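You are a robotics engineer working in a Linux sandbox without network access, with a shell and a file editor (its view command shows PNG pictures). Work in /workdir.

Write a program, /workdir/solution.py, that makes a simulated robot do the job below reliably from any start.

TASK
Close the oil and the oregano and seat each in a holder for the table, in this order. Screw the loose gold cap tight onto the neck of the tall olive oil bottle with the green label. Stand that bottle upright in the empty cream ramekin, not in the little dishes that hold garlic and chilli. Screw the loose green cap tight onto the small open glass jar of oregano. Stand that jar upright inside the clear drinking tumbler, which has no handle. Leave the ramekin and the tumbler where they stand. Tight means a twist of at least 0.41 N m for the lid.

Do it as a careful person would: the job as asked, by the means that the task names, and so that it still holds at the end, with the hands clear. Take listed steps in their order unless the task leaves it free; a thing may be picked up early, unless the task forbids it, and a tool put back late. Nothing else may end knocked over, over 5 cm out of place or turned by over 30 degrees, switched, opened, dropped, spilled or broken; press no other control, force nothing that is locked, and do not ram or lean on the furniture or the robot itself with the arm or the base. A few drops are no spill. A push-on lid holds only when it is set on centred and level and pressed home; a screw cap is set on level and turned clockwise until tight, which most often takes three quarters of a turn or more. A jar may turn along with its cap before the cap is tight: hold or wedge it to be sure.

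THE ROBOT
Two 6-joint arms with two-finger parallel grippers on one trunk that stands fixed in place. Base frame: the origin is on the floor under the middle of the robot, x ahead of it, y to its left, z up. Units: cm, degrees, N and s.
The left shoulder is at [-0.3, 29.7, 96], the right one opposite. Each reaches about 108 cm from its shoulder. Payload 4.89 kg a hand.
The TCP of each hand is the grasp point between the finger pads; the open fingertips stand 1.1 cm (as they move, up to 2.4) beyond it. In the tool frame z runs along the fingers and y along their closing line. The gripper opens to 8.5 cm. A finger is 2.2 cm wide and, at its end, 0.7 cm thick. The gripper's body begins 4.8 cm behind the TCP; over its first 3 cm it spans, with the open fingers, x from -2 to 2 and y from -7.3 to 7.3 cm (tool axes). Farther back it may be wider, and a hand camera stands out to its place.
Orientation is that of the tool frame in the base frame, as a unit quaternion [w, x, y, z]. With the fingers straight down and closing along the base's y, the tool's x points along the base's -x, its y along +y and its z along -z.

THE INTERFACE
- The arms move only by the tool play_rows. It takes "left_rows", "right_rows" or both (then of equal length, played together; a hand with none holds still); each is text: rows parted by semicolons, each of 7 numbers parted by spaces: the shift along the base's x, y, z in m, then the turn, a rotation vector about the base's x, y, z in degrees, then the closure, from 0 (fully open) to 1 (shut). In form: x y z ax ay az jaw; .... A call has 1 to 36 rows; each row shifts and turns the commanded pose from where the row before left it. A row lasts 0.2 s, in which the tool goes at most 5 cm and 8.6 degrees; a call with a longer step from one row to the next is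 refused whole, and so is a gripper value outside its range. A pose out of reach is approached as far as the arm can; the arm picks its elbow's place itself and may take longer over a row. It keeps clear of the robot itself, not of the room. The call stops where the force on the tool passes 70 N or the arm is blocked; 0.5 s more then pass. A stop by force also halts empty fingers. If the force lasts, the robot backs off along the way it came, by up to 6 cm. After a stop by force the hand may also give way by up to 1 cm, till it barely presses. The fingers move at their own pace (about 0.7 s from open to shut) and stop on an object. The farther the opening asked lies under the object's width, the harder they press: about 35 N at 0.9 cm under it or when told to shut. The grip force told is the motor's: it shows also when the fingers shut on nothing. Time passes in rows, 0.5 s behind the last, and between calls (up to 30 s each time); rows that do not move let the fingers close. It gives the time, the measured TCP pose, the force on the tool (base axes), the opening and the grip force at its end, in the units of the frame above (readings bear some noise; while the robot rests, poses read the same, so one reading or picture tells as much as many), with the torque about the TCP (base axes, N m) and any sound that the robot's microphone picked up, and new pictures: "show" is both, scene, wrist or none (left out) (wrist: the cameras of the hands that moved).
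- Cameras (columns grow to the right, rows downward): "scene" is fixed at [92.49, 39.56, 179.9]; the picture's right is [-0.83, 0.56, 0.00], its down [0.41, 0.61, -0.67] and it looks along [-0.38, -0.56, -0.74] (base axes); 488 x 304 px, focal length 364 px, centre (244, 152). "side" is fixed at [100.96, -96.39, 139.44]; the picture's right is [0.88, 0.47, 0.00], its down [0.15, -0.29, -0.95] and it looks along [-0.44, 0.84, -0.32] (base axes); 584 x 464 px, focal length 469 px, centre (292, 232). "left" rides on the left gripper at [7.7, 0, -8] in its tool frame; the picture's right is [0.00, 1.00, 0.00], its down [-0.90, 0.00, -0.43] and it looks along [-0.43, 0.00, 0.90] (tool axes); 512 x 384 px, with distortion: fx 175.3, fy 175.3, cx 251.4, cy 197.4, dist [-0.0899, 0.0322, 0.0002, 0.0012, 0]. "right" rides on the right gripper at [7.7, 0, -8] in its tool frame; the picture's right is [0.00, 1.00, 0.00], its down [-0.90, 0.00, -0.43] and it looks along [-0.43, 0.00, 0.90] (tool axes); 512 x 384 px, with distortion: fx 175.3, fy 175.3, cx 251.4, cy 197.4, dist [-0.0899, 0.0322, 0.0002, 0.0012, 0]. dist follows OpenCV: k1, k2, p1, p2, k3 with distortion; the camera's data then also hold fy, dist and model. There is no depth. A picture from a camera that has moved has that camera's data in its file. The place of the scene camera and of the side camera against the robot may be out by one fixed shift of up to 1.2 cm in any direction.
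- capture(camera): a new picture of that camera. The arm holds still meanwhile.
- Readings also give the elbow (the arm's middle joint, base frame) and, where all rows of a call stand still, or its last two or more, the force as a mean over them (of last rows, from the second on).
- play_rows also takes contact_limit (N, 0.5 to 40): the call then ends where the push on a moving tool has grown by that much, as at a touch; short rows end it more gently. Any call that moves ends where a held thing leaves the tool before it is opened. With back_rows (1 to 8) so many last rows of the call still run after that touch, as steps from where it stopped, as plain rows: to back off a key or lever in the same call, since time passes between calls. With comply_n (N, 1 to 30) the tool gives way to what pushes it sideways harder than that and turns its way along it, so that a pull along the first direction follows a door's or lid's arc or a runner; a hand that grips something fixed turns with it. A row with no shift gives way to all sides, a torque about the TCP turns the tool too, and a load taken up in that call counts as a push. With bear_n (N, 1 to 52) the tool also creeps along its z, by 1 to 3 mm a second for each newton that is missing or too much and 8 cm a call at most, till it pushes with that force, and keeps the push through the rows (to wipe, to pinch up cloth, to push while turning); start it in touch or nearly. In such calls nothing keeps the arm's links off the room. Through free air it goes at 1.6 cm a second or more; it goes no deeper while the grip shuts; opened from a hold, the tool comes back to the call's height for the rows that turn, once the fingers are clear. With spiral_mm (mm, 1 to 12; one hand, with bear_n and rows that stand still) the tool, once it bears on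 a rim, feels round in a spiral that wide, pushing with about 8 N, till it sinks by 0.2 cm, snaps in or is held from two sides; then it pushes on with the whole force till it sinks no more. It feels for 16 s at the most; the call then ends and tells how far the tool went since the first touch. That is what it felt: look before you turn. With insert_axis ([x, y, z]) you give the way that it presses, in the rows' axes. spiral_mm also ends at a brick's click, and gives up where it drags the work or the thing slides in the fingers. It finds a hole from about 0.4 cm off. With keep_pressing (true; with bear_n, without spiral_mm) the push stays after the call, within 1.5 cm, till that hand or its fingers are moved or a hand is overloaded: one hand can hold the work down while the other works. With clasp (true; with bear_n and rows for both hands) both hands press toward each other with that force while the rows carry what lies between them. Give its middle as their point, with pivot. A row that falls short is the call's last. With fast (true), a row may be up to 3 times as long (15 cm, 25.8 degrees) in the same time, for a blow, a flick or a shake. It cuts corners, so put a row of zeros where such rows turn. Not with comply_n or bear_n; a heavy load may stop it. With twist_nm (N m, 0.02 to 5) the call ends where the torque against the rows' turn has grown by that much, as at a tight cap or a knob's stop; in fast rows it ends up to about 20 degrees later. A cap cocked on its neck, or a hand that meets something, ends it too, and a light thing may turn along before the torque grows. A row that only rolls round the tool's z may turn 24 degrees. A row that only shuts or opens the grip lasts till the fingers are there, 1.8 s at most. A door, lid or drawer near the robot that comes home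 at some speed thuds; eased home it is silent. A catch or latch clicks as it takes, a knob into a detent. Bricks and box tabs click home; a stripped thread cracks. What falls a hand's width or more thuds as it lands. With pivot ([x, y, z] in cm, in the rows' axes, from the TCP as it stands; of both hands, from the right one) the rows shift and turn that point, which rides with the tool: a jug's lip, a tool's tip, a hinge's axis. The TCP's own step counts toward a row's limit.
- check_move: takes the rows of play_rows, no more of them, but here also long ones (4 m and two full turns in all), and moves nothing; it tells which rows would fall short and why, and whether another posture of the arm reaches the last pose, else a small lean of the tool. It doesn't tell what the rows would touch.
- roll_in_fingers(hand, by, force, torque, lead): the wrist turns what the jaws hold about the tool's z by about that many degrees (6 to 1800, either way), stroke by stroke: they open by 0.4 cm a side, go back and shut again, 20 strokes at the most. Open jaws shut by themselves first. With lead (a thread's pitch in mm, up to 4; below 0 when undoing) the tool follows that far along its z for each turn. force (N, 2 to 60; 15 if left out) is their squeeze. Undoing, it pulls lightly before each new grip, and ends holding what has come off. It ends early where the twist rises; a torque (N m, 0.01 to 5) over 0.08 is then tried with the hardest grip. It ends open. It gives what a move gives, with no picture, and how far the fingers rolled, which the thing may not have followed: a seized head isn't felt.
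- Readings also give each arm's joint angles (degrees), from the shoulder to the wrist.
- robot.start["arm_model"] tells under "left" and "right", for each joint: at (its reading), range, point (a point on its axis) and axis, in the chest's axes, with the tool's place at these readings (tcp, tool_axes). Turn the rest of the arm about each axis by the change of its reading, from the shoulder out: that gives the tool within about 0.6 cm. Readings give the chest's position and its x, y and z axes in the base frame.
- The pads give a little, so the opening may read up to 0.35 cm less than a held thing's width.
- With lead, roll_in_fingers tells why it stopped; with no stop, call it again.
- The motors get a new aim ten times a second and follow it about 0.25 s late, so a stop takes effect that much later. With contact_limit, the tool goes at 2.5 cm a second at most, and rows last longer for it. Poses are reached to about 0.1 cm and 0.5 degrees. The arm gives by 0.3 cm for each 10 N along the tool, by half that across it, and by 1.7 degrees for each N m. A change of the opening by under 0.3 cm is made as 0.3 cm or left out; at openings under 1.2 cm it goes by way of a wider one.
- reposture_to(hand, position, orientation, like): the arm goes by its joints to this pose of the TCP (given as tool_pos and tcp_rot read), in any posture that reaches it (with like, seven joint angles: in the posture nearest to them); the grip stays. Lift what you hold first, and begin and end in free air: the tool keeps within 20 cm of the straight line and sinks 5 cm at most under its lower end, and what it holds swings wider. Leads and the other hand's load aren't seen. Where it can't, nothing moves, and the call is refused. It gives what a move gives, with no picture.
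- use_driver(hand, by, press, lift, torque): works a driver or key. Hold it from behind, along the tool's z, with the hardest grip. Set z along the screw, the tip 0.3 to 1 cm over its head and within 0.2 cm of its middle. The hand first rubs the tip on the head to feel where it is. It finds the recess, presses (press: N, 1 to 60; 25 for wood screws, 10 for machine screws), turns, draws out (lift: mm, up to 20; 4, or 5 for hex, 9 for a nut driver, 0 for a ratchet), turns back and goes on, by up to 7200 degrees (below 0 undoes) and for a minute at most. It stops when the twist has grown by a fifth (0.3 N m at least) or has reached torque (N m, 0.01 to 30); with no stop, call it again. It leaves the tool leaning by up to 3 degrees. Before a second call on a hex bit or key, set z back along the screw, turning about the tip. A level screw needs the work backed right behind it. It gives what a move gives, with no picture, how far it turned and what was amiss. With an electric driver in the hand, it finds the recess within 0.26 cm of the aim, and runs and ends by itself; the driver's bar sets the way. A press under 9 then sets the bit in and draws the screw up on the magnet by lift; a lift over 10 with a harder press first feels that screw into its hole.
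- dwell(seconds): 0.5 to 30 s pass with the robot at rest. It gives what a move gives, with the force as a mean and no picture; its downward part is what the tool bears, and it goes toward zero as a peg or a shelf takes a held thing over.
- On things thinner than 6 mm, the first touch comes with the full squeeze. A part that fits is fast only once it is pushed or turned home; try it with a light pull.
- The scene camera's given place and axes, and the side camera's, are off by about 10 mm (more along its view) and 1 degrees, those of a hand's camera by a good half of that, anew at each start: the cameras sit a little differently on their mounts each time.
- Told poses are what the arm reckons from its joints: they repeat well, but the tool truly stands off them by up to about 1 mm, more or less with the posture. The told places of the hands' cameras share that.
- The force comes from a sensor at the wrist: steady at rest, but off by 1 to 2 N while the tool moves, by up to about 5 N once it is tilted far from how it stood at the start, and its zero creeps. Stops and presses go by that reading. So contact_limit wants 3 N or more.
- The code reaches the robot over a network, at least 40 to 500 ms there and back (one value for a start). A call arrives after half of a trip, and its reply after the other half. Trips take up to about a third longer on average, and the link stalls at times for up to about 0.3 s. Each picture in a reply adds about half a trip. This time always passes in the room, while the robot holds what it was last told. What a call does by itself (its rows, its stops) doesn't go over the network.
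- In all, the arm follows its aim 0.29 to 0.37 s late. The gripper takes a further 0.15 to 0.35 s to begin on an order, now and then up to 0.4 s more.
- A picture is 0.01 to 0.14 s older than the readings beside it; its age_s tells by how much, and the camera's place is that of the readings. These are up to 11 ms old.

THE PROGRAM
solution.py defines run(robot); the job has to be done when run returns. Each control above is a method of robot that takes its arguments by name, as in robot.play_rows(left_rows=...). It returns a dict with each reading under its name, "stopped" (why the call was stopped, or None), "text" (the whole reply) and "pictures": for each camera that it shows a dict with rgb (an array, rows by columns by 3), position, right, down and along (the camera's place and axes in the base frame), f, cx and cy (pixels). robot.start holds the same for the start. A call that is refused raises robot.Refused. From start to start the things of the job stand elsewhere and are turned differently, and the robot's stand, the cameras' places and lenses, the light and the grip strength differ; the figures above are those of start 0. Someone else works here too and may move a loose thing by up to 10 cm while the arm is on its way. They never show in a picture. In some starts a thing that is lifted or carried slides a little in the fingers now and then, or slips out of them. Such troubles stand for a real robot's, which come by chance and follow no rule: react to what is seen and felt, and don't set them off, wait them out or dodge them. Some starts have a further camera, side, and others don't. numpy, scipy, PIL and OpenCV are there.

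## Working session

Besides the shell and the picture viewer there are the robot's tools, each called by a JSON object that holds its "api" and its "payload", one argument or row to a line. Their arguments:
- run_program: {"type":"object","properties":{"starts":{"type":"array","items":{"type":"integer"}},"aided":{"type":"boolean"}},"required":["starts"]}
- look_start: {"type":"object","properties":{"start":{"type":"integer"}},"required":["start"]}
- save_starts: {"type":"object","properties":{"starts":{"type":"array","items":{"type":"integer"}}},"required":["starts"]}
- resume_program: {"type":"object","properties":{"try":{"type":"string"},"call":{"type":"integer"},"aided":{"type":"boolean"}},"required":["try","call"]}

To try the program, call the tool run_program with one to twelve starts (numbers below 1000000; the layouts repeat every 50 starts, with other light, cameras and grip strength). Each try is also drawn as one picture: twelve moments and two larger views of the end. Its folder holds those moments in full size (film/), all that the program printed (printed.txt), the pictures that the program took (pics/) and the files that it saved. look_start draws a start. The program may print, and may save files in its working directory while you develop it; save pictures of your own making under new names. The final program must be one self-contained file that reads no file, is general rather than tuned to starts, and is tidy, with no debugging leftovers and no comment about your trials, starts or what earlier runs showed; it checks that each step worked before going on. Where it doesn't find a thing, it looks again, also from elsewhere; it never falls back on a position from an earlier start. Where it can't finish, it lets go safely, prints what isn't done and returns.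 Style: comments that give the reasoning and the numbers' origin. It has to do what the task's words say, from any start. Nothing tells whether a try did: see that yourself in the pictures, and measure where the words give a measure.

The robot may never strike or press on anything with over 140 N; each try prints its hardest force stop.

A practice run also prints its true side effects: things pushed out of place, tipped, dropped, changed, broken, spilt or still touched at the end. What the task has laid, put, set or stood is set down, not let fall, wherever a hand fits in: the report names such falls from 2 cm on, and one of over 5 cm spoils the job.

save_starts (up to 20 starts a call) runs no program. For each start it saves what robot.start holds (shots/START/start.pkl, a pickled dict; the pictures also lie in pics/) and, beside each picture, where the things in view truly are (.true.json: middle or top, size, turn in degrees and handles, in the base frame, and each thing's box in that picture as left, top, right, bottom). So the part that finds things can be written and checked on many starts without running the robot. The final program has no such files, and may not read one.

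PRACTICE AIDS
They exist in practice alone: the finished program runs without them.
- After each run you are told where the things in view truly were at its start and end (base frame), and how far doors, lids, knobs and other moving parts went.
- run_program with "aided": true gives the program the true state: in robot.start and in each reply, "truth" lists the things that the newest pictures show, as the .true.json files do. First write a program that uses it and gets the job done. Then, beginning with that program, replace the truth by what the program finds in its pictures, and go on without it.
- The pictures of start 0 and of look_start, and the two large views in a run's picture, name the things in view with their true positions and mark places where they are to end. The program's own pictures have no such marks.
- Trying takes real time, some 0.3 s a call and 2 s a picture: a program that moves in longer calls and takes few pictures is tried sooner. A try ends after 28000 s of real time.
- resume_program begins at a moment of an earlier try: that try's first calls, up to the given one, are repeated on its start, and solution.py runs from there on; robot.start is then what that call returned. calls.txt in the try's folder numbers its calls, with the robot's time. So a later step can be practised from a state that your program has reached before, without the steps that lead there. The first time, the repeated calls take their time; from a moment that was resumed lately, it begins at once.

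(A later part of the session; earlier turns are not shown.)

```bash
cd /workdir; cat src/p5_plan.py src/p6_eyes.py
```

```text
# ---------------------------------------------------------------- room to move

WIDE = 1.5  # the clearance kept where there is a choice: five times the error of a place
TIGHT = 0.4  # the least clearance that will do for a slow, straight approach
LANE = 9.0  # the length of that approach: it starts clear of the widest thing

# How a hand takes a thing: the height at which it grips, how far beyond the TCP that point
# lies, and the thing's width there. The bottle is held over its middle, so that it hangs, and
# with the hand above the low things. The jar is held as low as the hand's cable box allows,
# or from above by its neck. On a cap the fingertips stay 0.2 above its lower edge.
GRIPS = {
    "bottle": {LEFT: (15.5, 0.0, 6.1)},
    "jar": {LEFT: (6.3, 0.4, 4.3), RIGHT: (9.3, 1.3, 3.3)},
    "gold cap": {RIGHT: (1.1, 1.5, 3.25)},
    "green cap": {RIGHT: (1.1, 1.5, 3.9)},
}


def roomy(options, margin):
    """The options with a wide margin, in their order; then the tight ones, the best first."""
    tight = []
    for option in options:
        room = margin(option)
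        if room >= WIDE:
            yield option
        elif room >= TIGHT:
            tight.append((room, option))
    yield from (option for _, option in sorted(tight, key=lambda entry: -entry[0]))


def best_margin(options, margin):
    """The margin of the roomiest option; more than wide is not looked for."""
    best = -99.0
    for option in options:
        best = max(best, margin(option))
        if best >= WIDE:
            break
    return best


class Thing:
    """A thing and its pose (the middle of its foot, its axes), on the counter or in a hand."""

    def __init__(self, name, rig):
        self.name, self.rig = name, rig
        self.shape, self.grips = SHAPES[name], GRIPS.get(name)
        self.hand, self.local = None, None
        self.loose = True  # not yet in its holder, and as a holder still empty
        self.ruled_out = []  # places where a close look did not find it

    def put(self, pose, hand=None):
        """Note its pose; in a hand it rides with the tool from now on."""
        tcp, frame = self.rig.pose(hand) if hand else (np.zeros(3), np.eye(3))
        self.hand, self.local = hand, (frame.T @ (pose[0] - tcp), frame.T @ pose[1])

    def pose_with(self, tool):
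        return tool[0] + tool[1] @ self.local[0], tool[1] @ self.local[1]

    @property
    def pose(self):
        return self.pose_with(self.rig.pose(self.hand)) if self.hand else self.local

    @property
    def foot(self):
        return self.pose[0]

    def at(self, height):
        """The point of its axis at this height over its foot."""
        foot, axes = self.pose
        return foot + height * axes[:, 2]

    def opening(self, hand):
        """The gap with which a hand comes to it: 1.2 to spare on either side."""
        return min(self.grips[hand][2] + 2.4, OPEN)

    def tool_for(self, foot, yaw=0.0):
        """The tool's pose that holds it upright at `foot`, turned by `yaw` from how it is now."""
        frame = turn(UP * yaw) @ righting(self.pose[1]) @ self.rig.pose(self.hand)[1]
        return foot - frame @ self.local[0], frame

    def spheres(self, pose):
        """Its bulk in a hand: the rim of its foot, and balls up its axis."""
        radius = self.shape.radius
        balls = [(*((radius - 0.3) * heading(a))[:2], 0.3, 0.3) for a in range(0, 360, 30)]
        bottom = radius
        for radius, top in self.shape.tiers:
            balls += [(0, 0, z, radius) for z in np.arange(bottom, top, radius)]
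            bottom = top
        balls = np.array(balls)
        return np.c_[pose[0] + balls[:, :3] @ pose[1].T, balls[:, 3]]


class Planner:
    """Keeps arms and loads off the things, the room and each other."""

    HEADROOM = 11.0  # an idle hand travels above all that is lower than the jar, known or not

    def __init__(self, rig, things):
        self.rig, self.things = rig, things
        self.dishes = []  # what looks like the ramekin but for its colour
        self.edge = 60.0  # the counter's front edge; the survey measures it

    def cylinders(self, hand, ignore):
        """Rows of x, y, radius and top for all that is in this hand's way."""
        standing = [t for t in self.things.values() if t.local and t not in ignore and not (hand and t.hand == hand)]
        rows = [(*t.foot[:2], radius, t.foot[2] + top) for t in standing for radius, top in t.shape.tiers]
        return np.reshape(rows + [(*foot[:2], 4.5, COUNTER + 5) for foot in self.dishes], (-1, 4))

    @staticmethod
    def gaps(spheres, cylinders, others):
        """How far spheres keep from each cylinder, and last from other spheres."""
        beside = np.linalg.norm(spheres[:, None, :2] - cylinders[:, :2], axis=2) - cylinders[:, 2]
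        over = spheres[:, 2:3] - cylinders[:, 3]
        apart = np.hypot(np.maximum(beside, 0), np.maximum(over, 0)) + np.minimum(np.maximum(beside, over), 0)
        between = np.linalg.norm(spheres[:, None, :3] - others[:, :3], axis=2) - others[:, 3]
        return np.r_[(apart - spheres[:, 3:]).min(0), (between - spheres[:, 3:]).min()]

    def gauge(self, hand, ignore=(), gap=None, other_arm=None):
        """A function from joint angles to clearances, as things stand; the counter's comes first."""
        arm, cylinders = self.rig.arms[hand], self.cylinders(hand, ignore)
        gap = self.rig.gap(hand) if gap is None else gap
        other_arm = self.rig.spheres(OTHER[hand]) if other_arm is None else other_arm
        loads = [t for t in self.things.values() if t.hand == hand and t not in ignore]

        def clearances(joints):
            spheres = arm.spheres(joints, gap)
            x, y, z, radius = spheres.T
            room = [(z - radius)[x > self.edge - 15].min(initial=200) - COUNTER,
                    (self.edge + 42 - x - radius).min(),  # tall things and a shelf stand behind that
                    (np.maximum(y + 42, 160 - z) - radius).min(),  # the hood over the stove
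                    arm.slack(joints) / 8]  # 12 degrees count as wide
            spheres = np.vstack([spheres] + [t.spheres(t.pose_with(arm.chain(joints)[0])) for t in loads])
            return np.r_[room, self.gaps(spheres, cylinders, other_arm)]
        return clearances

    def margin(self, hand, poses, gauge, floor=0.0):
        """The least clearance at these poses; far below zero if one is out of reach.

        The counter's height is known exactly, so it only has to be cleared by `floor`.
        """
        least, joints = np.inf, None
        for pose in poses:
            joints = self.rig.arms[hand].solve(pose, joints)
            if joints is None:
                return -99.0
            height, *clear = gauge(joints)
            least = min(least, *clear) if height >= floor else -99.0
            if least < TIGHT:
                break
        return least

    def grasps(self, thing, hand):
        """Tool poses that grip a standing thing, the plainest first."""
        height, depth, _ = thing.grips[hand]
        easy = self.rig.arms[hand].easy_yaw(thing.foot)
        if hand == LEFT:
            # The bottle is taken by its flat faces. A slight dip lifts the hand's rear off the counter.
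            first, every = (bearing(thing.pose[1][:, 0]), 90) if thing.shape.square else (easy, 10)
            yaws = sorted(wrap(first + np.arange(0, 360, every)), key=lambda yaw: abs(yaw - easy))
            frames = [(side_frame(yaw, dip), 0) for dip in (4, 20)[:1 + thing.shape.square] for yaw in yaws if -90 < yaw < 70]
        else:
            # A lean reaches farther, or gets round a neighbour; it lowers a corner of the fingertips.
            frames = [(top_frame(easy + yaw, lean), 0.017 * abs(lean)) for lean in (0, 12, 24, -12, -24, 36)
                      for yaw in sorted(range(-140, 141, 20), key=abs)]
        return [(thing.at(height + rise) - depth * frame[:, 2], frame) for frame, rise in frames]

    def lane(self, thing, hand, ignore=(), other_arm=None):
        """A function that gives the margin of the open hand's straight way to a grip on the thing."""
        gauge = self.gauge(hand, [thing, *ignore], thing.opening(hand), other_arm)
        return lambda pose: self.margin(hand, [backed(pose, LANE * share) for share in (0, 0.5, 1)], gauge)

    def spots(self, thing):
        """Free places for the thing on the counter's front strip, the nearest first."""
        grid = ground_grid((self.edge + thing.shape.radius + 1.5, self.edge + 24), (-40, 30), 1.5).reshape(-1, 3)
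        others = self.cylinders(None, [thing])
        free = (np.linalg.norm(grid[:, None, :2] - others[:, :2], axis=2) - others[:, 2]).min(1) - thing.shape.radius
        cost = np.linalg.norm(grid - thing.foot, axis=1) - 6 * np.minimum(free, 4)
        return [grid[i] for i in np.argsort(cost) if free[i] > WIDE]

    @staticmethod
    def vias(arm, start, goal, loads):
        """Poses that a way may lead through: behind and above its ends, and scattered between them."""
        (first, joints), (last, end_joints) = start, goal
        top = max(first[0][2], last[0][2])
        for end, back in itertools.product((first, last), (0, 6, 14)):
            x, y, z = backed(end, back)[0]
            for height in (z, *(top + rise for rise in (0, 3, 9, 16, 26))):
                yield np.array([x, y, height]), end[1]
        chance = np.random.default_rng(0)
        for spread in np.linspace(2, 16, 160):
            share = chance.uniform()
            x, y = between(first, last, share)[0][:2] + chance.normal(0, spread, 2)
            # The hand turns the way round that its joints allow, and keeps a load upright.
            frame = arm.chain(joints + (end_joints - joints) * share)[0][1]
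            for load in loads:
                frame = righting(frame @ load.local[1]) @ frame
            yield np.array([x, y, top + spread * chance.choice([0, 0, 0, 0.7, 1.5])]), frame

    def route(self, hand, goal, wide):
        """Poses that lead the hand to its goal with the clearance `wide`, or None.

        The cheapest way through the via poses is tried, and the legs that are blocked are struck out.
        """
        arm, gauge, start = self.rig.arms[hand], self.gauge(hand), self.rig.pose(hand)
        nodes = [(start, self.rig.joints(hand)), (goal, arm.solve(goal))]
        if nodes[1][1] is None:
            return None
        ends = [(pose[0], gauge(joints)) for pose, joints in nodes]
        loads = [t for t in self.things.values() if t.hand == hand]
        wanted = np.full(len(ends[0][1]), wide)
        if not any(LEFT in t.grips for t in loads):
            wanted[0] = self.HEADROOM

        def fits(pose, joints):
            # Tight ends are as they are, but farther from them the way has to widen.
            need = np.min([wanted] + [clear + 0.2 * max(dist(pose[0], point) - 4, 0) for point, clear in ends], 0)
            over_counter = all(t.pose_with(pose)[0][0] > min(self.edge + 2, t.foot[0] - 0.5) for t in loads)
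            return joints is not None and over_counter and (gauge(joints) > need - 0.2).all()

        def free(a, b):
            count = len(stepped([a[0], b[0]], 2, 8)) - 1
            # A coarse look along the whole leg finds most blocks sooner.
            for step in sorted(range(1, count), key=lambda n: -(n & -n)):
                pose, guess = between(a[0], b[0], step / count), a[1] + (b[1] - a[1]) * step / count
                joints = arm.solve(pose, guess)
                if not fits(pose, joints) or np.abs(joints - guess).max() > 45:
                    return False
            return True

        if free(*nodes):
            return [goal]
        nodes += [node for node in ((pose, arm.solve(pose)) for pose in self.vias(arm, *nodes, loads)) if fits(*node)]
        points = np.array([pose[0] for pose, _ in nodes])
        # A stop costs 3, and rising costs extra: what is carried low cannot fall far.
        rise = np.maximum(points[:, 2] - points[:2, 2].max(), 0) * (2.0 if loads else 0.1)
        cost = np.linalg.norm(points[:, None] - points, axis=2) + rise + rise[:, None] + 3
        tried = {}
        while len(tried) < 1500:
            before = csgraph.dijkstra(cost, indices=0, return_predecessors=True)[1]
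            if before[1] < 0:
                break
            way = [1]
            while way[0]:
                way.insert(0, before[way[0]])
            for leg in zip(way, way[1:]):
                if leg not in tried:
                    tried[leg] = free(nodes[leg[0]], nodes[leg[1]])
                if not tried[leg]:
                    cost[leg] = cost[leg[::-1]] = np.inf
                    break
            else:
                return [nodes[n][0] for n in way[1:]]
        return None

    def travel(self, hand, goals, step=4.0):
        """Go to the first of the goals to which there is a way; returns that goal."""
        for goal in itertools.islice(goals, 3):
            poses = self.route(hand, goal, WIDE) or self.route(hand, goal, WIDE / 2)
            if poses:
                self.rig.move(hand, *poses, step=step)
                return goal
        raise Trouble(f"there is no free way for the {hand} hand")


# ---------------------------------------------------------------- finding things

FLAT = np.eye(3)[:2]  # the ways in which a standing thing can be elsewhere
REST = {LEFT: (np.array([52.0, 42.0, 132.0]), side_frame(15, 25)), RIGHT: (np.array([46.0, -36.0, 126.0]), top_frame(0))}


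class Eyes:
    """Finds the things with the hand cameras and keeps their poses up to date."""

    # Position, yaw and lean for the left hand, mirrored for the right: higher than the bottle,
    # and so that each part of the counter is seen from several sides.
    SURVEY = [((46, 15, 126), -10, 35), ((64, 15, 126), -35, 15), ((70, 24, 126), 0, 5),
              ((66, 32, 125), 50, 8), ((64, 45, 125), -60, 15), ((47, 45, 123), 10, 40)]
    SURE = 0.42  # true outlines score 0.5 to 0.8 from near by, chance ones up to 0.3
    ASTRAY = 13.0  # how far from its place a thing is sought that someone may have moved

    def __init__(self, rig, planner, things):
        self.rig, self.planner, self.things = rig, planner, things
        self.speckle, self.rounds = Speckle(), 0

    def look(self, hand):
        view = self.rig.capture(hand)
        self.speckle.correct([view])
        return view

    def candidates(self, thing, views, grid, taken):
        """The likeliest poses on a grid, the best first: merit, score of the outline alone, pose."""
        shape, feet = thing.shape, grid.reshape(-1, 3)
        for foot, radius in taken:
            feet = feet[np.linalg.norm(feet[:, :2] - foot[:2], axis=1) > radius + shape.radius - 2]
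        turns = [turn(UP * yaw) for yaw in ((0, 30, 60) if shape.square else (0,))]
        scores = np.array([shape.score(views, feet, axes, 1.4) for axes in turns])
        best, found = scores.max(0), []
        # A small, plain outline has many chance rivals, which only the colour rules out.
        for _ in range(12 if thing.name.endswith("cap") else 4):
            i = best.argmax()
            score, pose = shape.fit(views, (feet[i], turns[scores[:, i].argmax()]), FLAT, 0.6, swing=20 * shape.square)
            found.append((score - 0.4 * wrong_colour(thing.name, views, pose[0]), score, pose))
            best[np.linalg.norm(feet - feet[i], axis=1) < 3] = -1
        return sorted(found, key=lambda entry: -entry[0])

    def _sweep(self):
        """Pictures of the whole counter from both hands; each round stands a little elsewhere."""
        rig, views = self.rig, []
        if rig.joints(LEFT)[4] < 0:
            rig.reposture(LEFT, (np.array([44.0, 40.0, 132.0]), top_frame(0)), Arm.ABOVE)
        change = (0, 1, -1)[self.rounds % 3]
        self.rounds += 1
        for (x, y, z), yaw, lean in self.SURVEY:
            goals = {hand: (np.array([x - 3.0 * abs(change), side * y, z]), top_frame(side * yaw + 15 * change, lean))
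                     for hand, side in ((LEFT, 1), (RIGHT, -1))}
            rig.move_both(goals)
            views += [rig.capture(LEFT), rig.capture(RIGHT)]
        rig.move_both({LEFT: (np.array([44.0, 40.0, 132.0]), top_frame(0)), RIGHT: REST[RIGHT]})
        rig.reposture(LEFT, REST[LEFT], Arm.SIDE)
        return views

    def survey(self):
        """Find all loose things anew. Both hands are empty and high when it starts."""
        views = self._sweep()
        self.speckle.start(views)
        edge = self.planner.edge = self.speckle.front_edge(views)
        grid = ground_grid((edge, edge + 40), (-62, 62), 0.5)
        taken = [(t.foot, t.shape.radius) for t in self.things.values() if not t.loose]
        doubtful = []
        # The things with the clearest outlines come first, and their places are then taken.
        for thing in [t for t in self.things.values() if t.loose]:
            found = self.candidates(thing, views, grid, taken + [(foot, 2.5) for foot in thing.ruled_out])
            thing.put(found[0][2])
            taken.append((thing.foot, thing.shape.radius))
            if thing.name == "ramekin":
                self.planner.dishes = [pose[0] for _, score, pose in found[1:] if score > 0.45 and dist(pose[0], thing.foot) > 9]
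            if found[0][0] < 0.5 or found[0][0] - found[1][0] < 0.1:
                doubtful.append(thing)
        for thing in doubtful:
            self.locate(thing, LEFT if thing.shape.square else RIGHT)
        if doubtful:
            self.rest(LEFT)
            self.rest(RIGHT)

    def rest(self, hand):
        if dist(self.rig.pose(hand)[0], REST[hand][0]) > 1:
            self.planner.travel(hand, [REST[hand]])

    def viewpoints(self, hand, target, subjects, aside, near):
        """Poses that look at a point, from `aside` of the arm's own direction and from `near` on."""
        planner = self.planner
        yaw = self.rig.arms[hand].easy_yaw(target) + aside
        frame, tilts = (side_frame, (15, 30, 45)) if hand == LEFT else (top_frame, (15, 30, 45, 60, 0))
        options = sorted(itertools.product((0, 5, 10, 17, 25), (0, -20, 20, -40, 40, -70, 70), range(len(tilts))),
                         key=lambda o: o[0] + abs(o[1]) / 4 + 2 * o[2])
        gauge = planner.gauge(hand)
        cylinders, other_arm = planner.cylinders(hand, subjects), self.rig.spheres(OTHER[hand])

        def margin(pose):
            camera = pose[0] + pose[1] @ [7.7, 0, -8]
            sight = np.c_[np.linspace(camera, target + 3 * unit(camera - target), 12), np.linspace(0, 1.5, 12)]
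            room = planner.margin(hand, [pose], gauge, planner.HEADROOM) - 1
            # A view that is partly blocked is a last resort.
            return room if planner.gaps(sight, cylinders, other_arm).min() > 0 else min(room, 1.0)
        return roomy((backed((target, frame(yaw + turned, tilts[tilt])), near + farther)
                      for farther, turned, tilt in options), margin)

    def look_at(self, hand, target, subjects, asides=(-35, 35), near=14.0):
        views = []
        for aside in asides:
            self.planner.travel(hand, self.viewpoints(hand, target, subjects, aside, near))
            views.append(self.look(hand))
        return views

    def seek(self, thing, views):
        """Look for a loose thing round its last place; returns how far off it is, or None."""
        x, y, _ = thing.foot
        grid = ground_grid((x - self.ASTRAY, x + self.ASTRAY), (y - self.ASTRAY, y + self.ASTRAY), 0.35)
        taken = [(t.foot, t.shape.radius) for t in self.things.values() if t is not thing and not t.hand]
        merit, _, pose = self.candidates(thing, views, grid, taken)[0]
        if merit < self.SURE:
            return None
        off = dist(pose[0], thing.foot)
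        thing.put(pose)
        return off

    def locate(self, thing, hand):
        """Look closely at a standing thing, from more sides if need be, and follow it if it has moved."""
        for asides in ((-35, 35), (0, -70, 70), (-20, 20)):
            views = self.look_at(hand, thing.at(thing.shape.height / 2), [thing], asides)
            off = self.seek(thing, views)
            if off is not None and off < 5:
                return views
        thing.ruled_out = thing.ruled_out[-1:] + [thing.foot]
        raise Trouble(f"the {thing.name} is not where it was seen")

    def confirm(self, thing, views):
        """Whether the views show a standing thing at its place; if so, the place is refined."""
        score, pose = thing.shape.fit(views, thing.pose, FLAT, 0.6, swing=10 * thing.shape.square)
        if thing.shape.score(views[-1:], *pose)[0] < 0.75 * self.SURE:
            return False
        thing.put(pose, thing.hand)
        return True

    def in_hand(self, thing, views):
        """Measure how a thing lies in the fingers: it can slide along the pads and pivot between them."""
        height, _, _ = thing.grips[thing.hand]
        frame = self.rig.pose(thing.hand)[1]
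        score, pose = thing.shape.fit(views, thing.pose, frame.T[[0, 2]], 1.4, frame[:, 1], 16, thing.at(height))
        if score < 0.6 * self.SURE:
            raise Trouble(f"the {thing.name} cannot be made out in the hand")
        thing.put(pose, thing.hand)
```

```bash
cd /workdir; cat src/p7_job.py; cat dev/harness.py
```

```text
# ---------------------------------------------------------------- the job

class Job:
    """The four steps, each of which can be taken up again after trouble."""

    LIFT = 1.8  # things are carried just over the counter, and over a cutting board
    TWIST = 0.55  # N m: a third more than the 0.41 asked for, as the wrist's reading is off by 0.05
    SEATED, HOME = 0.7, 0.4  # a cap's top over the mouth: as it rests on the thread, and when tight

    def __init__(self, robot):
        self.rig = Rig(robot)
        self.things = {name: Thing(name, self.rig) for name in SHAPES}
        self.planner = Planner(self.rig, self.things)
        self.eyes = Eyes(self.rig, self.planner, self.things)

    # ------------------------------------------------------------ taking and leaving

    def take(self, thing, hand, goal=None):
        """Grip a standing thing, in a way that also lets the hand hold it at `goal`."""
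        rig, eyes = self.rig, self.eyes
        rig.set_gap(hand, thing.opening(hand))
        for _ in range(3):
            views = eyes.locate(thing, hand)
            lane, seen_at = self.planner.lane(thing, hand), thing.foot
            margin = lane if goal is None else self.both_ends(thing, hand, lane, goal)
            start = self.planner.travel(hand, (backed(g, LANE) for g in roomy(self.planner.grasps(thing, hand), margin)))
            if eyes.confirm(thing, views + [eyes.look(hand)]):
                break
        else:
            raise Trouble(f"the {thing.name} does not stay at its place")
        start = shifted(start, thing.foot - seen_at)
        rig.place(hand, start)
        if rig.feel(hand, backed(start, -LANE), 6, step=0.5):
            rig.move(hand, start, step=1.5)
            raise Trouble(f"the {hand} hand met something on its way to the {thing.name}")
        rig.place(hand, backed(start, -LANE))
        self.grip(thing, hand)

    def both_ends(self, thing, hand, lane, goal):
        """A margin for grasps that also counts the room at the goal, where any yaw will do."""
        there = self.planner.lane(thing, hand, [t for t in self.things.values() if dist(t.foot[:2], goal[:2]) < 1])
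        by_lean = {}

        def margin(grasp):
            lean = round(grasp[1][2, 0], 2)
            if lean not in by_lean:
                turns = (turn(UP * yaw) for yaw in sorted(range(-180, 180, 20), key=abs))
                by_lean[lean] = best_margin(((goal + t @ (grasp[0] - thing.foot), t @ grasp[1]) for t in turns), there)
            return by_lean[lean] if by_lean[lean] < TIGHT else min(by_lean[lean], lane(grasp))
        return margin

    def grip(self, thing, hand):
        """Shut the fingers on the thing, check its width and see where it stands between them."""
        gap = self.rig.set_gap(hand, 0)
        tcp, frame = self.rig.pose(hand)
        foot, axes = thing.pose
        if abs(gap - thing.grips[hand][2]) > 0.35:
            self.release(thing, hand)
            raise Trouble(f"the fingers closed to {gap:.1f} cm on the {thing.name}")
        # The pads push it to the middle, and turn the bottle's faces to their own.
        closing = unit(frame[:, 1] * [1, 1, 0])
        pose = foot + closing * (closing @ (tcp - foot)), turn(UP * bearing(closing))
        _, pose = thing.shape.fit([self.eyes.look(hand)], pose, [np.cross(closing, UP)], 0.6)
        thing.put(pose, hand)

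    def release(self, thing, hand):
        """Open the fingers and draw them straight back."""
        foot, axes = thing.pose
        thing.put((foot, righting(axes) @ axes))
        self.rig.set_gap(hand, thing.opening(hand))
        self.rig.move(hand, backed(self.rig.pose(hand), LANE), step=1.5)

    def check_hold(self, thing):
        if self.rig.gap(thing.hand) < thing.grips[thing.hand][2] - 0.6:
            raise Trouble(f"the {thing.name} has slipped out")

    def carry(self, thing, foot, height, into=None):
        """Bring a held thing upright to `height` over the place `foot`, where it is to be let go."""
        rig, hand = self.rig, thing.hand
        if thing.foot[2] < COUNTER + self.LIFT:
            rig.move(hand, shifted(rig.pose(hand), UP * (COUNTER + self.LIFT - thing.foot[2])), step=0.6)
            self.check_hold(thing)
        gauge = self.planner.gauge(hand, [thing, into], thing.opening(hand))

        def margin(pose):
            return self.planner.margin(hand, [pose, shifted(pose, UP * height), backed(pose, LANE)], gauge)
        # The right hand turns no more than it must; the left one ends with its wrist free.
        first = 0 if hand == RIGHT else rig.arms[LEFT].easy_yaw(foot) - bearing(rig.pose(LEFT)[1][:, 2])
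        options = (thing.tool_for(foot, first + yaw) for yaw in sorted(range(-180, 180, 10), key=abs))
        self.planner.travel(hand, (shifted(pose, UP * height) for pose in roomy(options, margin)), step=2.5)
        self.check_hold(thing)

    def lower(self, thing, foot, limit=4):
        """Let a held thing down toward `foot` till it touches; returns how high over it that was."""
        self.rig.place(thing.hand, thing.tool_for(np.r_[foot[:2], thing.foot[2]]))
        touched = self.rig.feel(thing.hand, thing.tool_for(foot - 1.5 * UP), limit)
        self.check_hold(thing)
        if not touched:
            raise Trouble(f"the {thing.name} met no support")
        return thing.foot[2] - foot[2]

    def set_down(self, thing, foot):
        """Carry a held thing to a place on the counter and leave it there."""
        hand = thing.hand
        self.carry(thing, foot, self.LIFT)
        self.eyes.in_hand(thing, [self.eyes.look(hand)])
        if self.lower(thing, foot) > 1.2:
            raise Trouble(f"the {thing.name} met something above the counter")
        thing.put((above(thing.foot, 0), thing.pose[1]), hand)
        self.release(thing, hand)

    # ------------------------------------------------------------ closing

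    def screwing_poses(self, vessel):
        """Upright tool poses on the cap of a vessel, those nearest the hand's present yaw first."""
        now = bearing(-self.rig.pose(RIGHT)[1][:, 0])
        tcp = vessel.at(SHAPES[vessel.name].height + self.SEATED + 0.6)
        return [(tcp, top_frame(now + yaw)) for yaw in sorted(range(-180, 180, 15), key=abs)]

    def screwing_margin(self, vessel, holder):
        """A margin for those poses: the wrist swings 35 degrees either way, and the cap comes from above."""
        # On the jar the hands are only 1 apart, which will do, as both are exactly where they are told.
        gauge = self.planner.gauge(RIGHT, [vessel], 5.5, holder - [0, 0, 0, 0.9])
        return lambda pose: self.planner.margin(
            RIGHT, [shifted(pose, 3 * UP)] + [(pose[0], turn(UP * a) @ pose[1]) for a in (0, -35, 35)], gauge)

    def working_room(self, vessel, cap, foot):
        """The margin with which both hands could close the vessel if it stood at `foot`."""
        planner, arms, stood = self.planner, self.rig.arms, vessel.pose
        away = {hand: arms[hand].spheres(arms[hand].solve(REST[hand]), OPEN) for hand in arms}
        # A vessel that is brought there can be turned to suit.
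        vessel.put(stood if dist(foot, stood[0]) < 0.1 else (foot, turn(UP * arms[LEFT].easy_yaw(foot))))
        try:
            if arms[RIGHT].solve((self.screwing_poses(vessel)[0][0] + 3 * UP, top_frame(20))) is None:
                return -99.0
            lane = planner.lane(vessel, LEFT, [cap], away[RIGHT])
            hold = next(roomy(planner.grasps(vessel, LEFT), lane), None)
            if hold is None:
                return -99.0
            holder = arms[LEFT].spheres(arms[LEFT].solve(hold), vessel.grips[LEFT][2])
            room = min(lane(hold), best_margin(self.screwing_poses(vessel), self.screwing_margin(vessel, holder)))
            if room < TIGHT:
                return room
            return min(room, best_margin(planner.grasps(cap, RIGHT), planner.lane(cap, RIGHT, [], away[LEFT])))
        finally:
            vessel.put(stood)

    def bring(self, vessel, cap):
        """See that the vessel stands where both hands have room to work on it."""
        if self.working_room(vessel, cap, vessel.foot) >= 1.0:
            return
        spot = next(roomy(self.planner.spots(vessel), lambda foot: self.working_room(vessel, cap, foot)), None)
        if spot is None:
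            raise Trouble(f"there is no room to work on the {vessel.name}")
        hand = RIGHT if RIGHT in vessel.grips else LEFT
        self.take(vessel, hand, spot)
        self.set_down(vessel, spot)
        if hand == LEFT:
            self.eyes.rest(LEFT)

    def wait_aside(self, cap, vessel):
        """Take the cap out of the way by which the left hand comes to the vessel."""
        rig, planner, arm = self.rig, self.planner, self.rig.arms[LEFT]
        rig.move(RIGHT, backed(rig.pose(RIGHT), LANE + 2), step=1.5)
        self.check_hold(cap)
        holder = [arm.solve(backed(grasp, back)) for grasp in planner.grasps(vessel, LEFT)[:3] for back in (0, LANE, 16)]
        holder = np.vstack([rig.spheres(LEFT)] + [arm.spheres(joints, OPEN) for joints in holder if joints is not None])
        gauge = planner.gauge(RIGHT, other_arm=holder)
        places = sorted((above([planner.edge + x, vessel.foot[1] - y], z) for x in (6, 12, 18) for y in (14, 20, 26) for z in (16, 24, 32)),
                        key=lambda p: dist(p, rig.pose(RIGHT)[0]))
        planner.travel(RIGHT, roomy(((p, top_frame(30, 10)) for p in places), lambda pose: planner.margin(RIGHT, [pose], gauge) - 2), step=2.5)
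        self.check_hold(cap)

    def seat(self, cap, vessel):
        """Set the held cap on the mouth of the held vessel, and leave it there with the hand open."""
        rig, eyes = self.rig, self.eyes
        height = vessel.shape.height
        seat = height + self.SEATED - cap.shape.height
        views = [eyes.look(LEFT)] + eyes.look_at(RIGHT, vessel.at(height), [vessel], near=9.0)
        _, pose = MOUTHS[vessel.name].fit(views, vessel.pose, FLAT, 0.6)
        vessel.put(pose, LEFT)
        for _ in range(3):
            self.carry(cap, vessel.at(seat), 3.0, vessel)
            eyes.in_hand(cap, [eyes.look(RIGHT)])
            high = self.lower(cap, vessel.at(seat), 5)
            if high > 0.6:
                # It rests on the rim, 1.3 too high: feel round for the way down.
                rig.play({RIGHT: [rig.pose(RIGHT)] * 4}, bear_n=10, spiral_mm=4, insert_axis=[0, 0, -1])
                high = cap.foot[2] - vessel.at(seat)[2]
            if high <= 0.6:
                break
            rig.move(RIGHT, shifted(rig.pose(RIGHT), 2 * UP), step=0.6)
        else:
            raise Trouble(f"the {cap.name} does not go onto the {vessel.name}")
        rig.set_gap(RIGHT, cap.grips[RIGHT][2] + 1.6)
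        del self.things[cap.name]
        cap.put((vessel.at(seat), np.eye(3)))
        vessel.shape = vessel.shape.capped(cap.shape, height + self.HOME)
        if RIGHT in vessel.grips:
            vessel.grips = {**vessel.grips, RIGHT: (height + self.HOME - 0.7, *cap.grips[RIGHT][1:])}

    def tighten(self, cap, vessel):
        """Screw the seated cap tight while the left hand holds the vessel."""
        rig = self.rig
        pose = next(roomy(self.screwing_poses(vessel), self.screwing_margin(vessel, rig.spheres(LEFT))), None)
        if pose is None:
            raise Trouble(f"there is no room to turn the {cap.name}")
        if dist(rig.pose(RIGHT)[0], pose[0]) > 1.5 or np.linalg.norm(turn_between(rig.pose(RIGHT)[1], pose[1])) > 4:
            rig.move(RIGHT, backed(rig.pose(RIGHT), 3.5), step=1.5)
            self.planner.travel(RIGHT, [shifted(pose, 3 * UP)], step=2.5)
        rig.place(RIGHT, pose)
        rolled = 0.0
        for _ in range(3):
            reply = rig.call("roll_in_fingers", hand=RIGHT, by=540, force=20, torque=self.TWIST, lead=3)
            rolled += reply["fingers rolled"]
            if "torque" in (reply["stopped"] or ""):
                break
        else:
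            raise Trouble(f"the {cap.name} does not come tight")
        rig.closure[RIGHT] = 1 - rig.gap(RIGHT) / OPEN
        self.eyes.look(RIGHT)
        rig.move(RIGHT, shifted(rig.pose(RIGHT), 3 * UP), step=1.5)

    def close(self, vessel, cap):
        if cap.name in self.things:
            self.bring(vessel, cap)
            self.take(cap, RIGHT, vessel.at(vessel.shape.height))
            self.wait_aside(cap, vessel)
            self.take(vessel, LEFT)
            self.seat(cap, vessel)
        else:
            self.take(vessel, LEFT)
        self.tighten(cap, vessel)

    # ------------------------------------------------------------ standing in the holders

    def stand_bottle(self, bottle, ramekin):
        rig, eyes = self.rig, self.eyes
        floor, hover = 0.8, 6.3
        eyes.rest(RIGHT)
        if not bottle.hand:
            self.take(bottle, LEFT, above(ramekin.foot, floor))
        self.carry(bottle, above(ramekin.foot, floor), hover - floor, ramekin)
        for attempt in range(6):
            views = eyes.look_at(RIGHT, above(ramekin.foot, 8), [bottle, ramekin], (-30, 30), 18.0)
            eyes.in_hand(bottle, views + [eyes.look(LEFT)])
            off = eyes.seek(ramekin, views)
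            if off is None:
                raise Trouble("the ramekin is not where it was seen")
            if off > 1.5:
                eyes.rest(RIGHT)
                self.carry(bottle, above(ramekin.foot, floor), hover - floor, ramekin)
                continue
            if self.lower(bottle, above(ramekin.foot, floor)) < 1.2:
                break
            rig.move(LEFT, bottle.tool_for(above(ramekin.foot, hover)), step=0.6)
        else:
            raise Trouble("the bottle does not go into the ramekin")
        eyes.rest(RIGHT)
        self.release(bottle, LEFT)
        bottle.loose = ramekin.loose = False
        eyes.look(LEFT)
        eyes.rest(LEFT)

    def stand_jar(self, jar, tumbler):
        rig, eyes = self.rig, self.eyes
        floor, hover = 1.3, 11.0
        if jar.hand == LEFT:
            self.release(jar, LEFT)
            eyes.rest(LEFT)
        eyes.locate(tumbler, RIGHT)
        self.take(jar, RIGHT, above(tumbler.foot, floor))
        for attempt in range(4):
            self.carry(jar, above(tumbler.foot, floor), hover - floor, tumbler)
            views = [eyes.look(RIGHT)]
            eyes.in_hand(jar, views)
            off = eyes.seek(tumbler, views)
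            if off is None:
                raise Trouble("the tumbler is not where it was seen")
            if off > 1.5:
                continue
            if self.lower(jar, above(tumbler.foot, floor)) < 1.2:
                break
            rig.move(RIGHT, jar.tool_for(above(tumbler.foot, hover)), step=0.6)
        else:
            raise Trouble("the jar does not go into the tumbler")
        self.release(jar, RIGHT)
        jar.loose = tumbler.loose = False
        eyes.look(RIGHT)
        eyes.rest(RIGHT)

    # ------------------------------------------------------------ the whole

    def let_go(self):
        """Set down whatever the hands hold, and take them clear."""
        for hand in (RIGHT, LEFT):
            for thing in [t for t in self.things.values() if t.hand == hand]:
                if self.rig.gap(hand) < thing.grips[hand][2] - 0.6:
                    thing.put((above(thing.foot, 0), np.eye(3)))
                    self.rig.set_gap(hand, thing.opening(hand))
                elif thing.foot[2] < COUNTER + 0.5:
                    self.release(thing, hand)
                else:
                    self.set_down(thing, self.planner.spots(thing)[0])
            self.eyes.rest(hand)

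    def do(self):
        bottle, jar, ramekin, tumbler, gold, green = (
            self.things[name] for name in ("bottle", "jar", "ramekin", "tumbler", "gold cap", "green cap"))
        steps = [("screwing the gold cap onto the bottle", lambda: self.close(bottle, gold)),
                 ("standing the bottle in the ramekin", lambda: self.stand_bottle(bottle, ramekin)),
                 ("screwing the green cap onto the jar", lambda: self.close(jar, green)),
                 ("standing the jar in the tumbler", lambda: self.stand_jar(jar, tumbler))]
        for _ in range(3):
            try:
                self.let_go() if self.eyes.rounds else None
                self.eyes.survey()
                while steps:
                    steps[0][1]()
                    steps.pop(0)
                print("Done: both are closed and stand in their holders.")
                return
            except Trouble as trouble:
                print(f"Trouble in {steps[0][0]}: {trouble}.")
        print("Not done:", "; ".join(name for name, _ in steps))


def run(robot):
    Job(robot).do()


# ======================= development harness =======================
import pickle, time, traceback
_LOG = open('log.txt', 'w'); _T = {}; _SHOTS = []; _RIG = [None]
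np.set_printoptions(precision=2, suppress=True, linewidth=200)
def log(*a):
    print(f"{_RIG[0].state['clock']:6.1f}" if _RIG[0] else '', *a, file=_LOG, flush=True)
def _name(t):
    if t['name'] == 'lid': return 'gold cap' if min(t['size'][:2]) < 3.6 else 'green cap'
    return {'olive oil bottle': 'bottle', 'spice jar': 'jar'}.get(t['name'], t['name'])
_call = Rig.call; _N = [0]
def _c(self, control, **k):
    _RIG[0] = self; rep = _call(self, control, **k); _N[0] += 1
    for t in rep.get('truth') or []:
        n = _name(t)
        if n in SHAPES: _T[n] = dict(t, when=_N[0])
    if rep['stopped']: log('  call', _N[0], control, 'STOP', rep['stopped'][:110])
    extra = [l for l in rep['text'].split('\n') if not l.startswith(('left_', 'right_', 'chest', 'clock', 'left joint', 'right joint', 'stopped', 'truth')) and l.strip()]
    if extra and control != 'capture': log('  call', _N[0], control, [e[:140] for e in extra])
    return rep
Rig.call = _c
_cap = Rig.capture
def _capture(self, hand):
    v = _cap(self, hand); v.number = len(_SHOTS)
    pic = {k: x for k, x in self.state['pictures'][hand].items() if k != 'rgb'}
    _SHOTS.append(dict(pic=pic, png=cv2.imencode('.png', v.rgb)[1], hand=hand, pose=v.pose, gap=v.gap, other=v.other_arm, call=_N[0], truth={n: t for n, t in _T.items() if t['when'] == _N[0]}))
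    return v
Rig.capture = _capture
_sm = View.set_mount
def _set(self, e):
    _sm(self, e)
    if hasattr(self, 'number'): _SHOTS[self.number]['mount'] = e
View.set_mount = _set
def _err(name, pose):
    t = _T.get(name)
    if not t: return ''
    h = SHAPES[name].height; c = pose[0] + pose[1][:, 2] * h / 2
    return f"err {c - t['centre']} tilt {slant(pose[1]):.1f}/{t['tilt']}" + (f" yaw {wrap(bearing(pose[1][:, 0]) - t['yaw'], 90):.0f}" if name == 'bottle' else '') + ('' if t['when'] >= _N[0] - 1 else ' (old)')
_fit = Shape.fit; _F = [0, None]
def _f(self, views, *a, **k):
    r = _fit(self, views, *a, **k); _F[:] = r[0], [v.number for v in views]; return r
Shape.fit = _f
def _wrap(cls, name, quiet=False):
    f = getattr(cls, name)
    def g(self, *a, **k):
        things = [x for x in a if isinstance(x, Thing)]
        if not quiet: log('>', name, *[x.name if isinstance(x, Thing) else x for x in a if not isinstance(x, list)], f'(call {_N[0]})')
        r = f(self, *a, **k)
        if quiet:
            t = things[0]
            if name == 'candidates': log('   ', name, t.name, _F[1], ' | '.join(f'{m:.2f} {s:.2f} {p[0][:2].round(1)}' for m, s, p in r[:2]), _err(t.name, r[0][2]))
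            else: log('   ', name, t.name, _F[1], f'score {_F[0]:.2f}', r if r is not None else '', t.foot, _err(t.name, t.pose), f'gap {_RIG[0].gap(t.hand):.2f}' if t.hand else '', f"F {_RIG[0].state[t.hand + '_force']} T {_RIG[0].state[t.hand + '_wrist_torque']}" if name == 'lower' else '')
        return r
    setattr(cls, name, g)
for _n in ('candidates', 'confirm', 'in_hand'): _wrap(Eyes, _n, True)
for _n in ('grip', 'lower'): _wrap(Job, _n, True)
for _n in ('take', 'set_down', 'seat', 'tighten', 'stand_bottle', 'stand_jar', 'let_go', 'release'): _wrap(Job, _n)
_wrap(Eyes, 'survey')
_print = print
def print(*a, **k):
    if 'file' in k: return _print(*a, **k)
    log('PRINT', *a); _print(*a)
def run(robot):
    t = time.process_time()
    try: Job(robot).do()
    except Exception: log(traceback.format_exc()); _print(traceback.format_exc()[-600:])
    log('cpu', round(time.process_time() - t), 'calls', _N[0], 'pics', len(_SHOTS))
    for n, t in _T.items(): log('truth', n, t['centre'], t['tilt'], t['foot_top_z'])
    pickle.dump(_SHOTS, open('shots.pkl', 'wb'))
```

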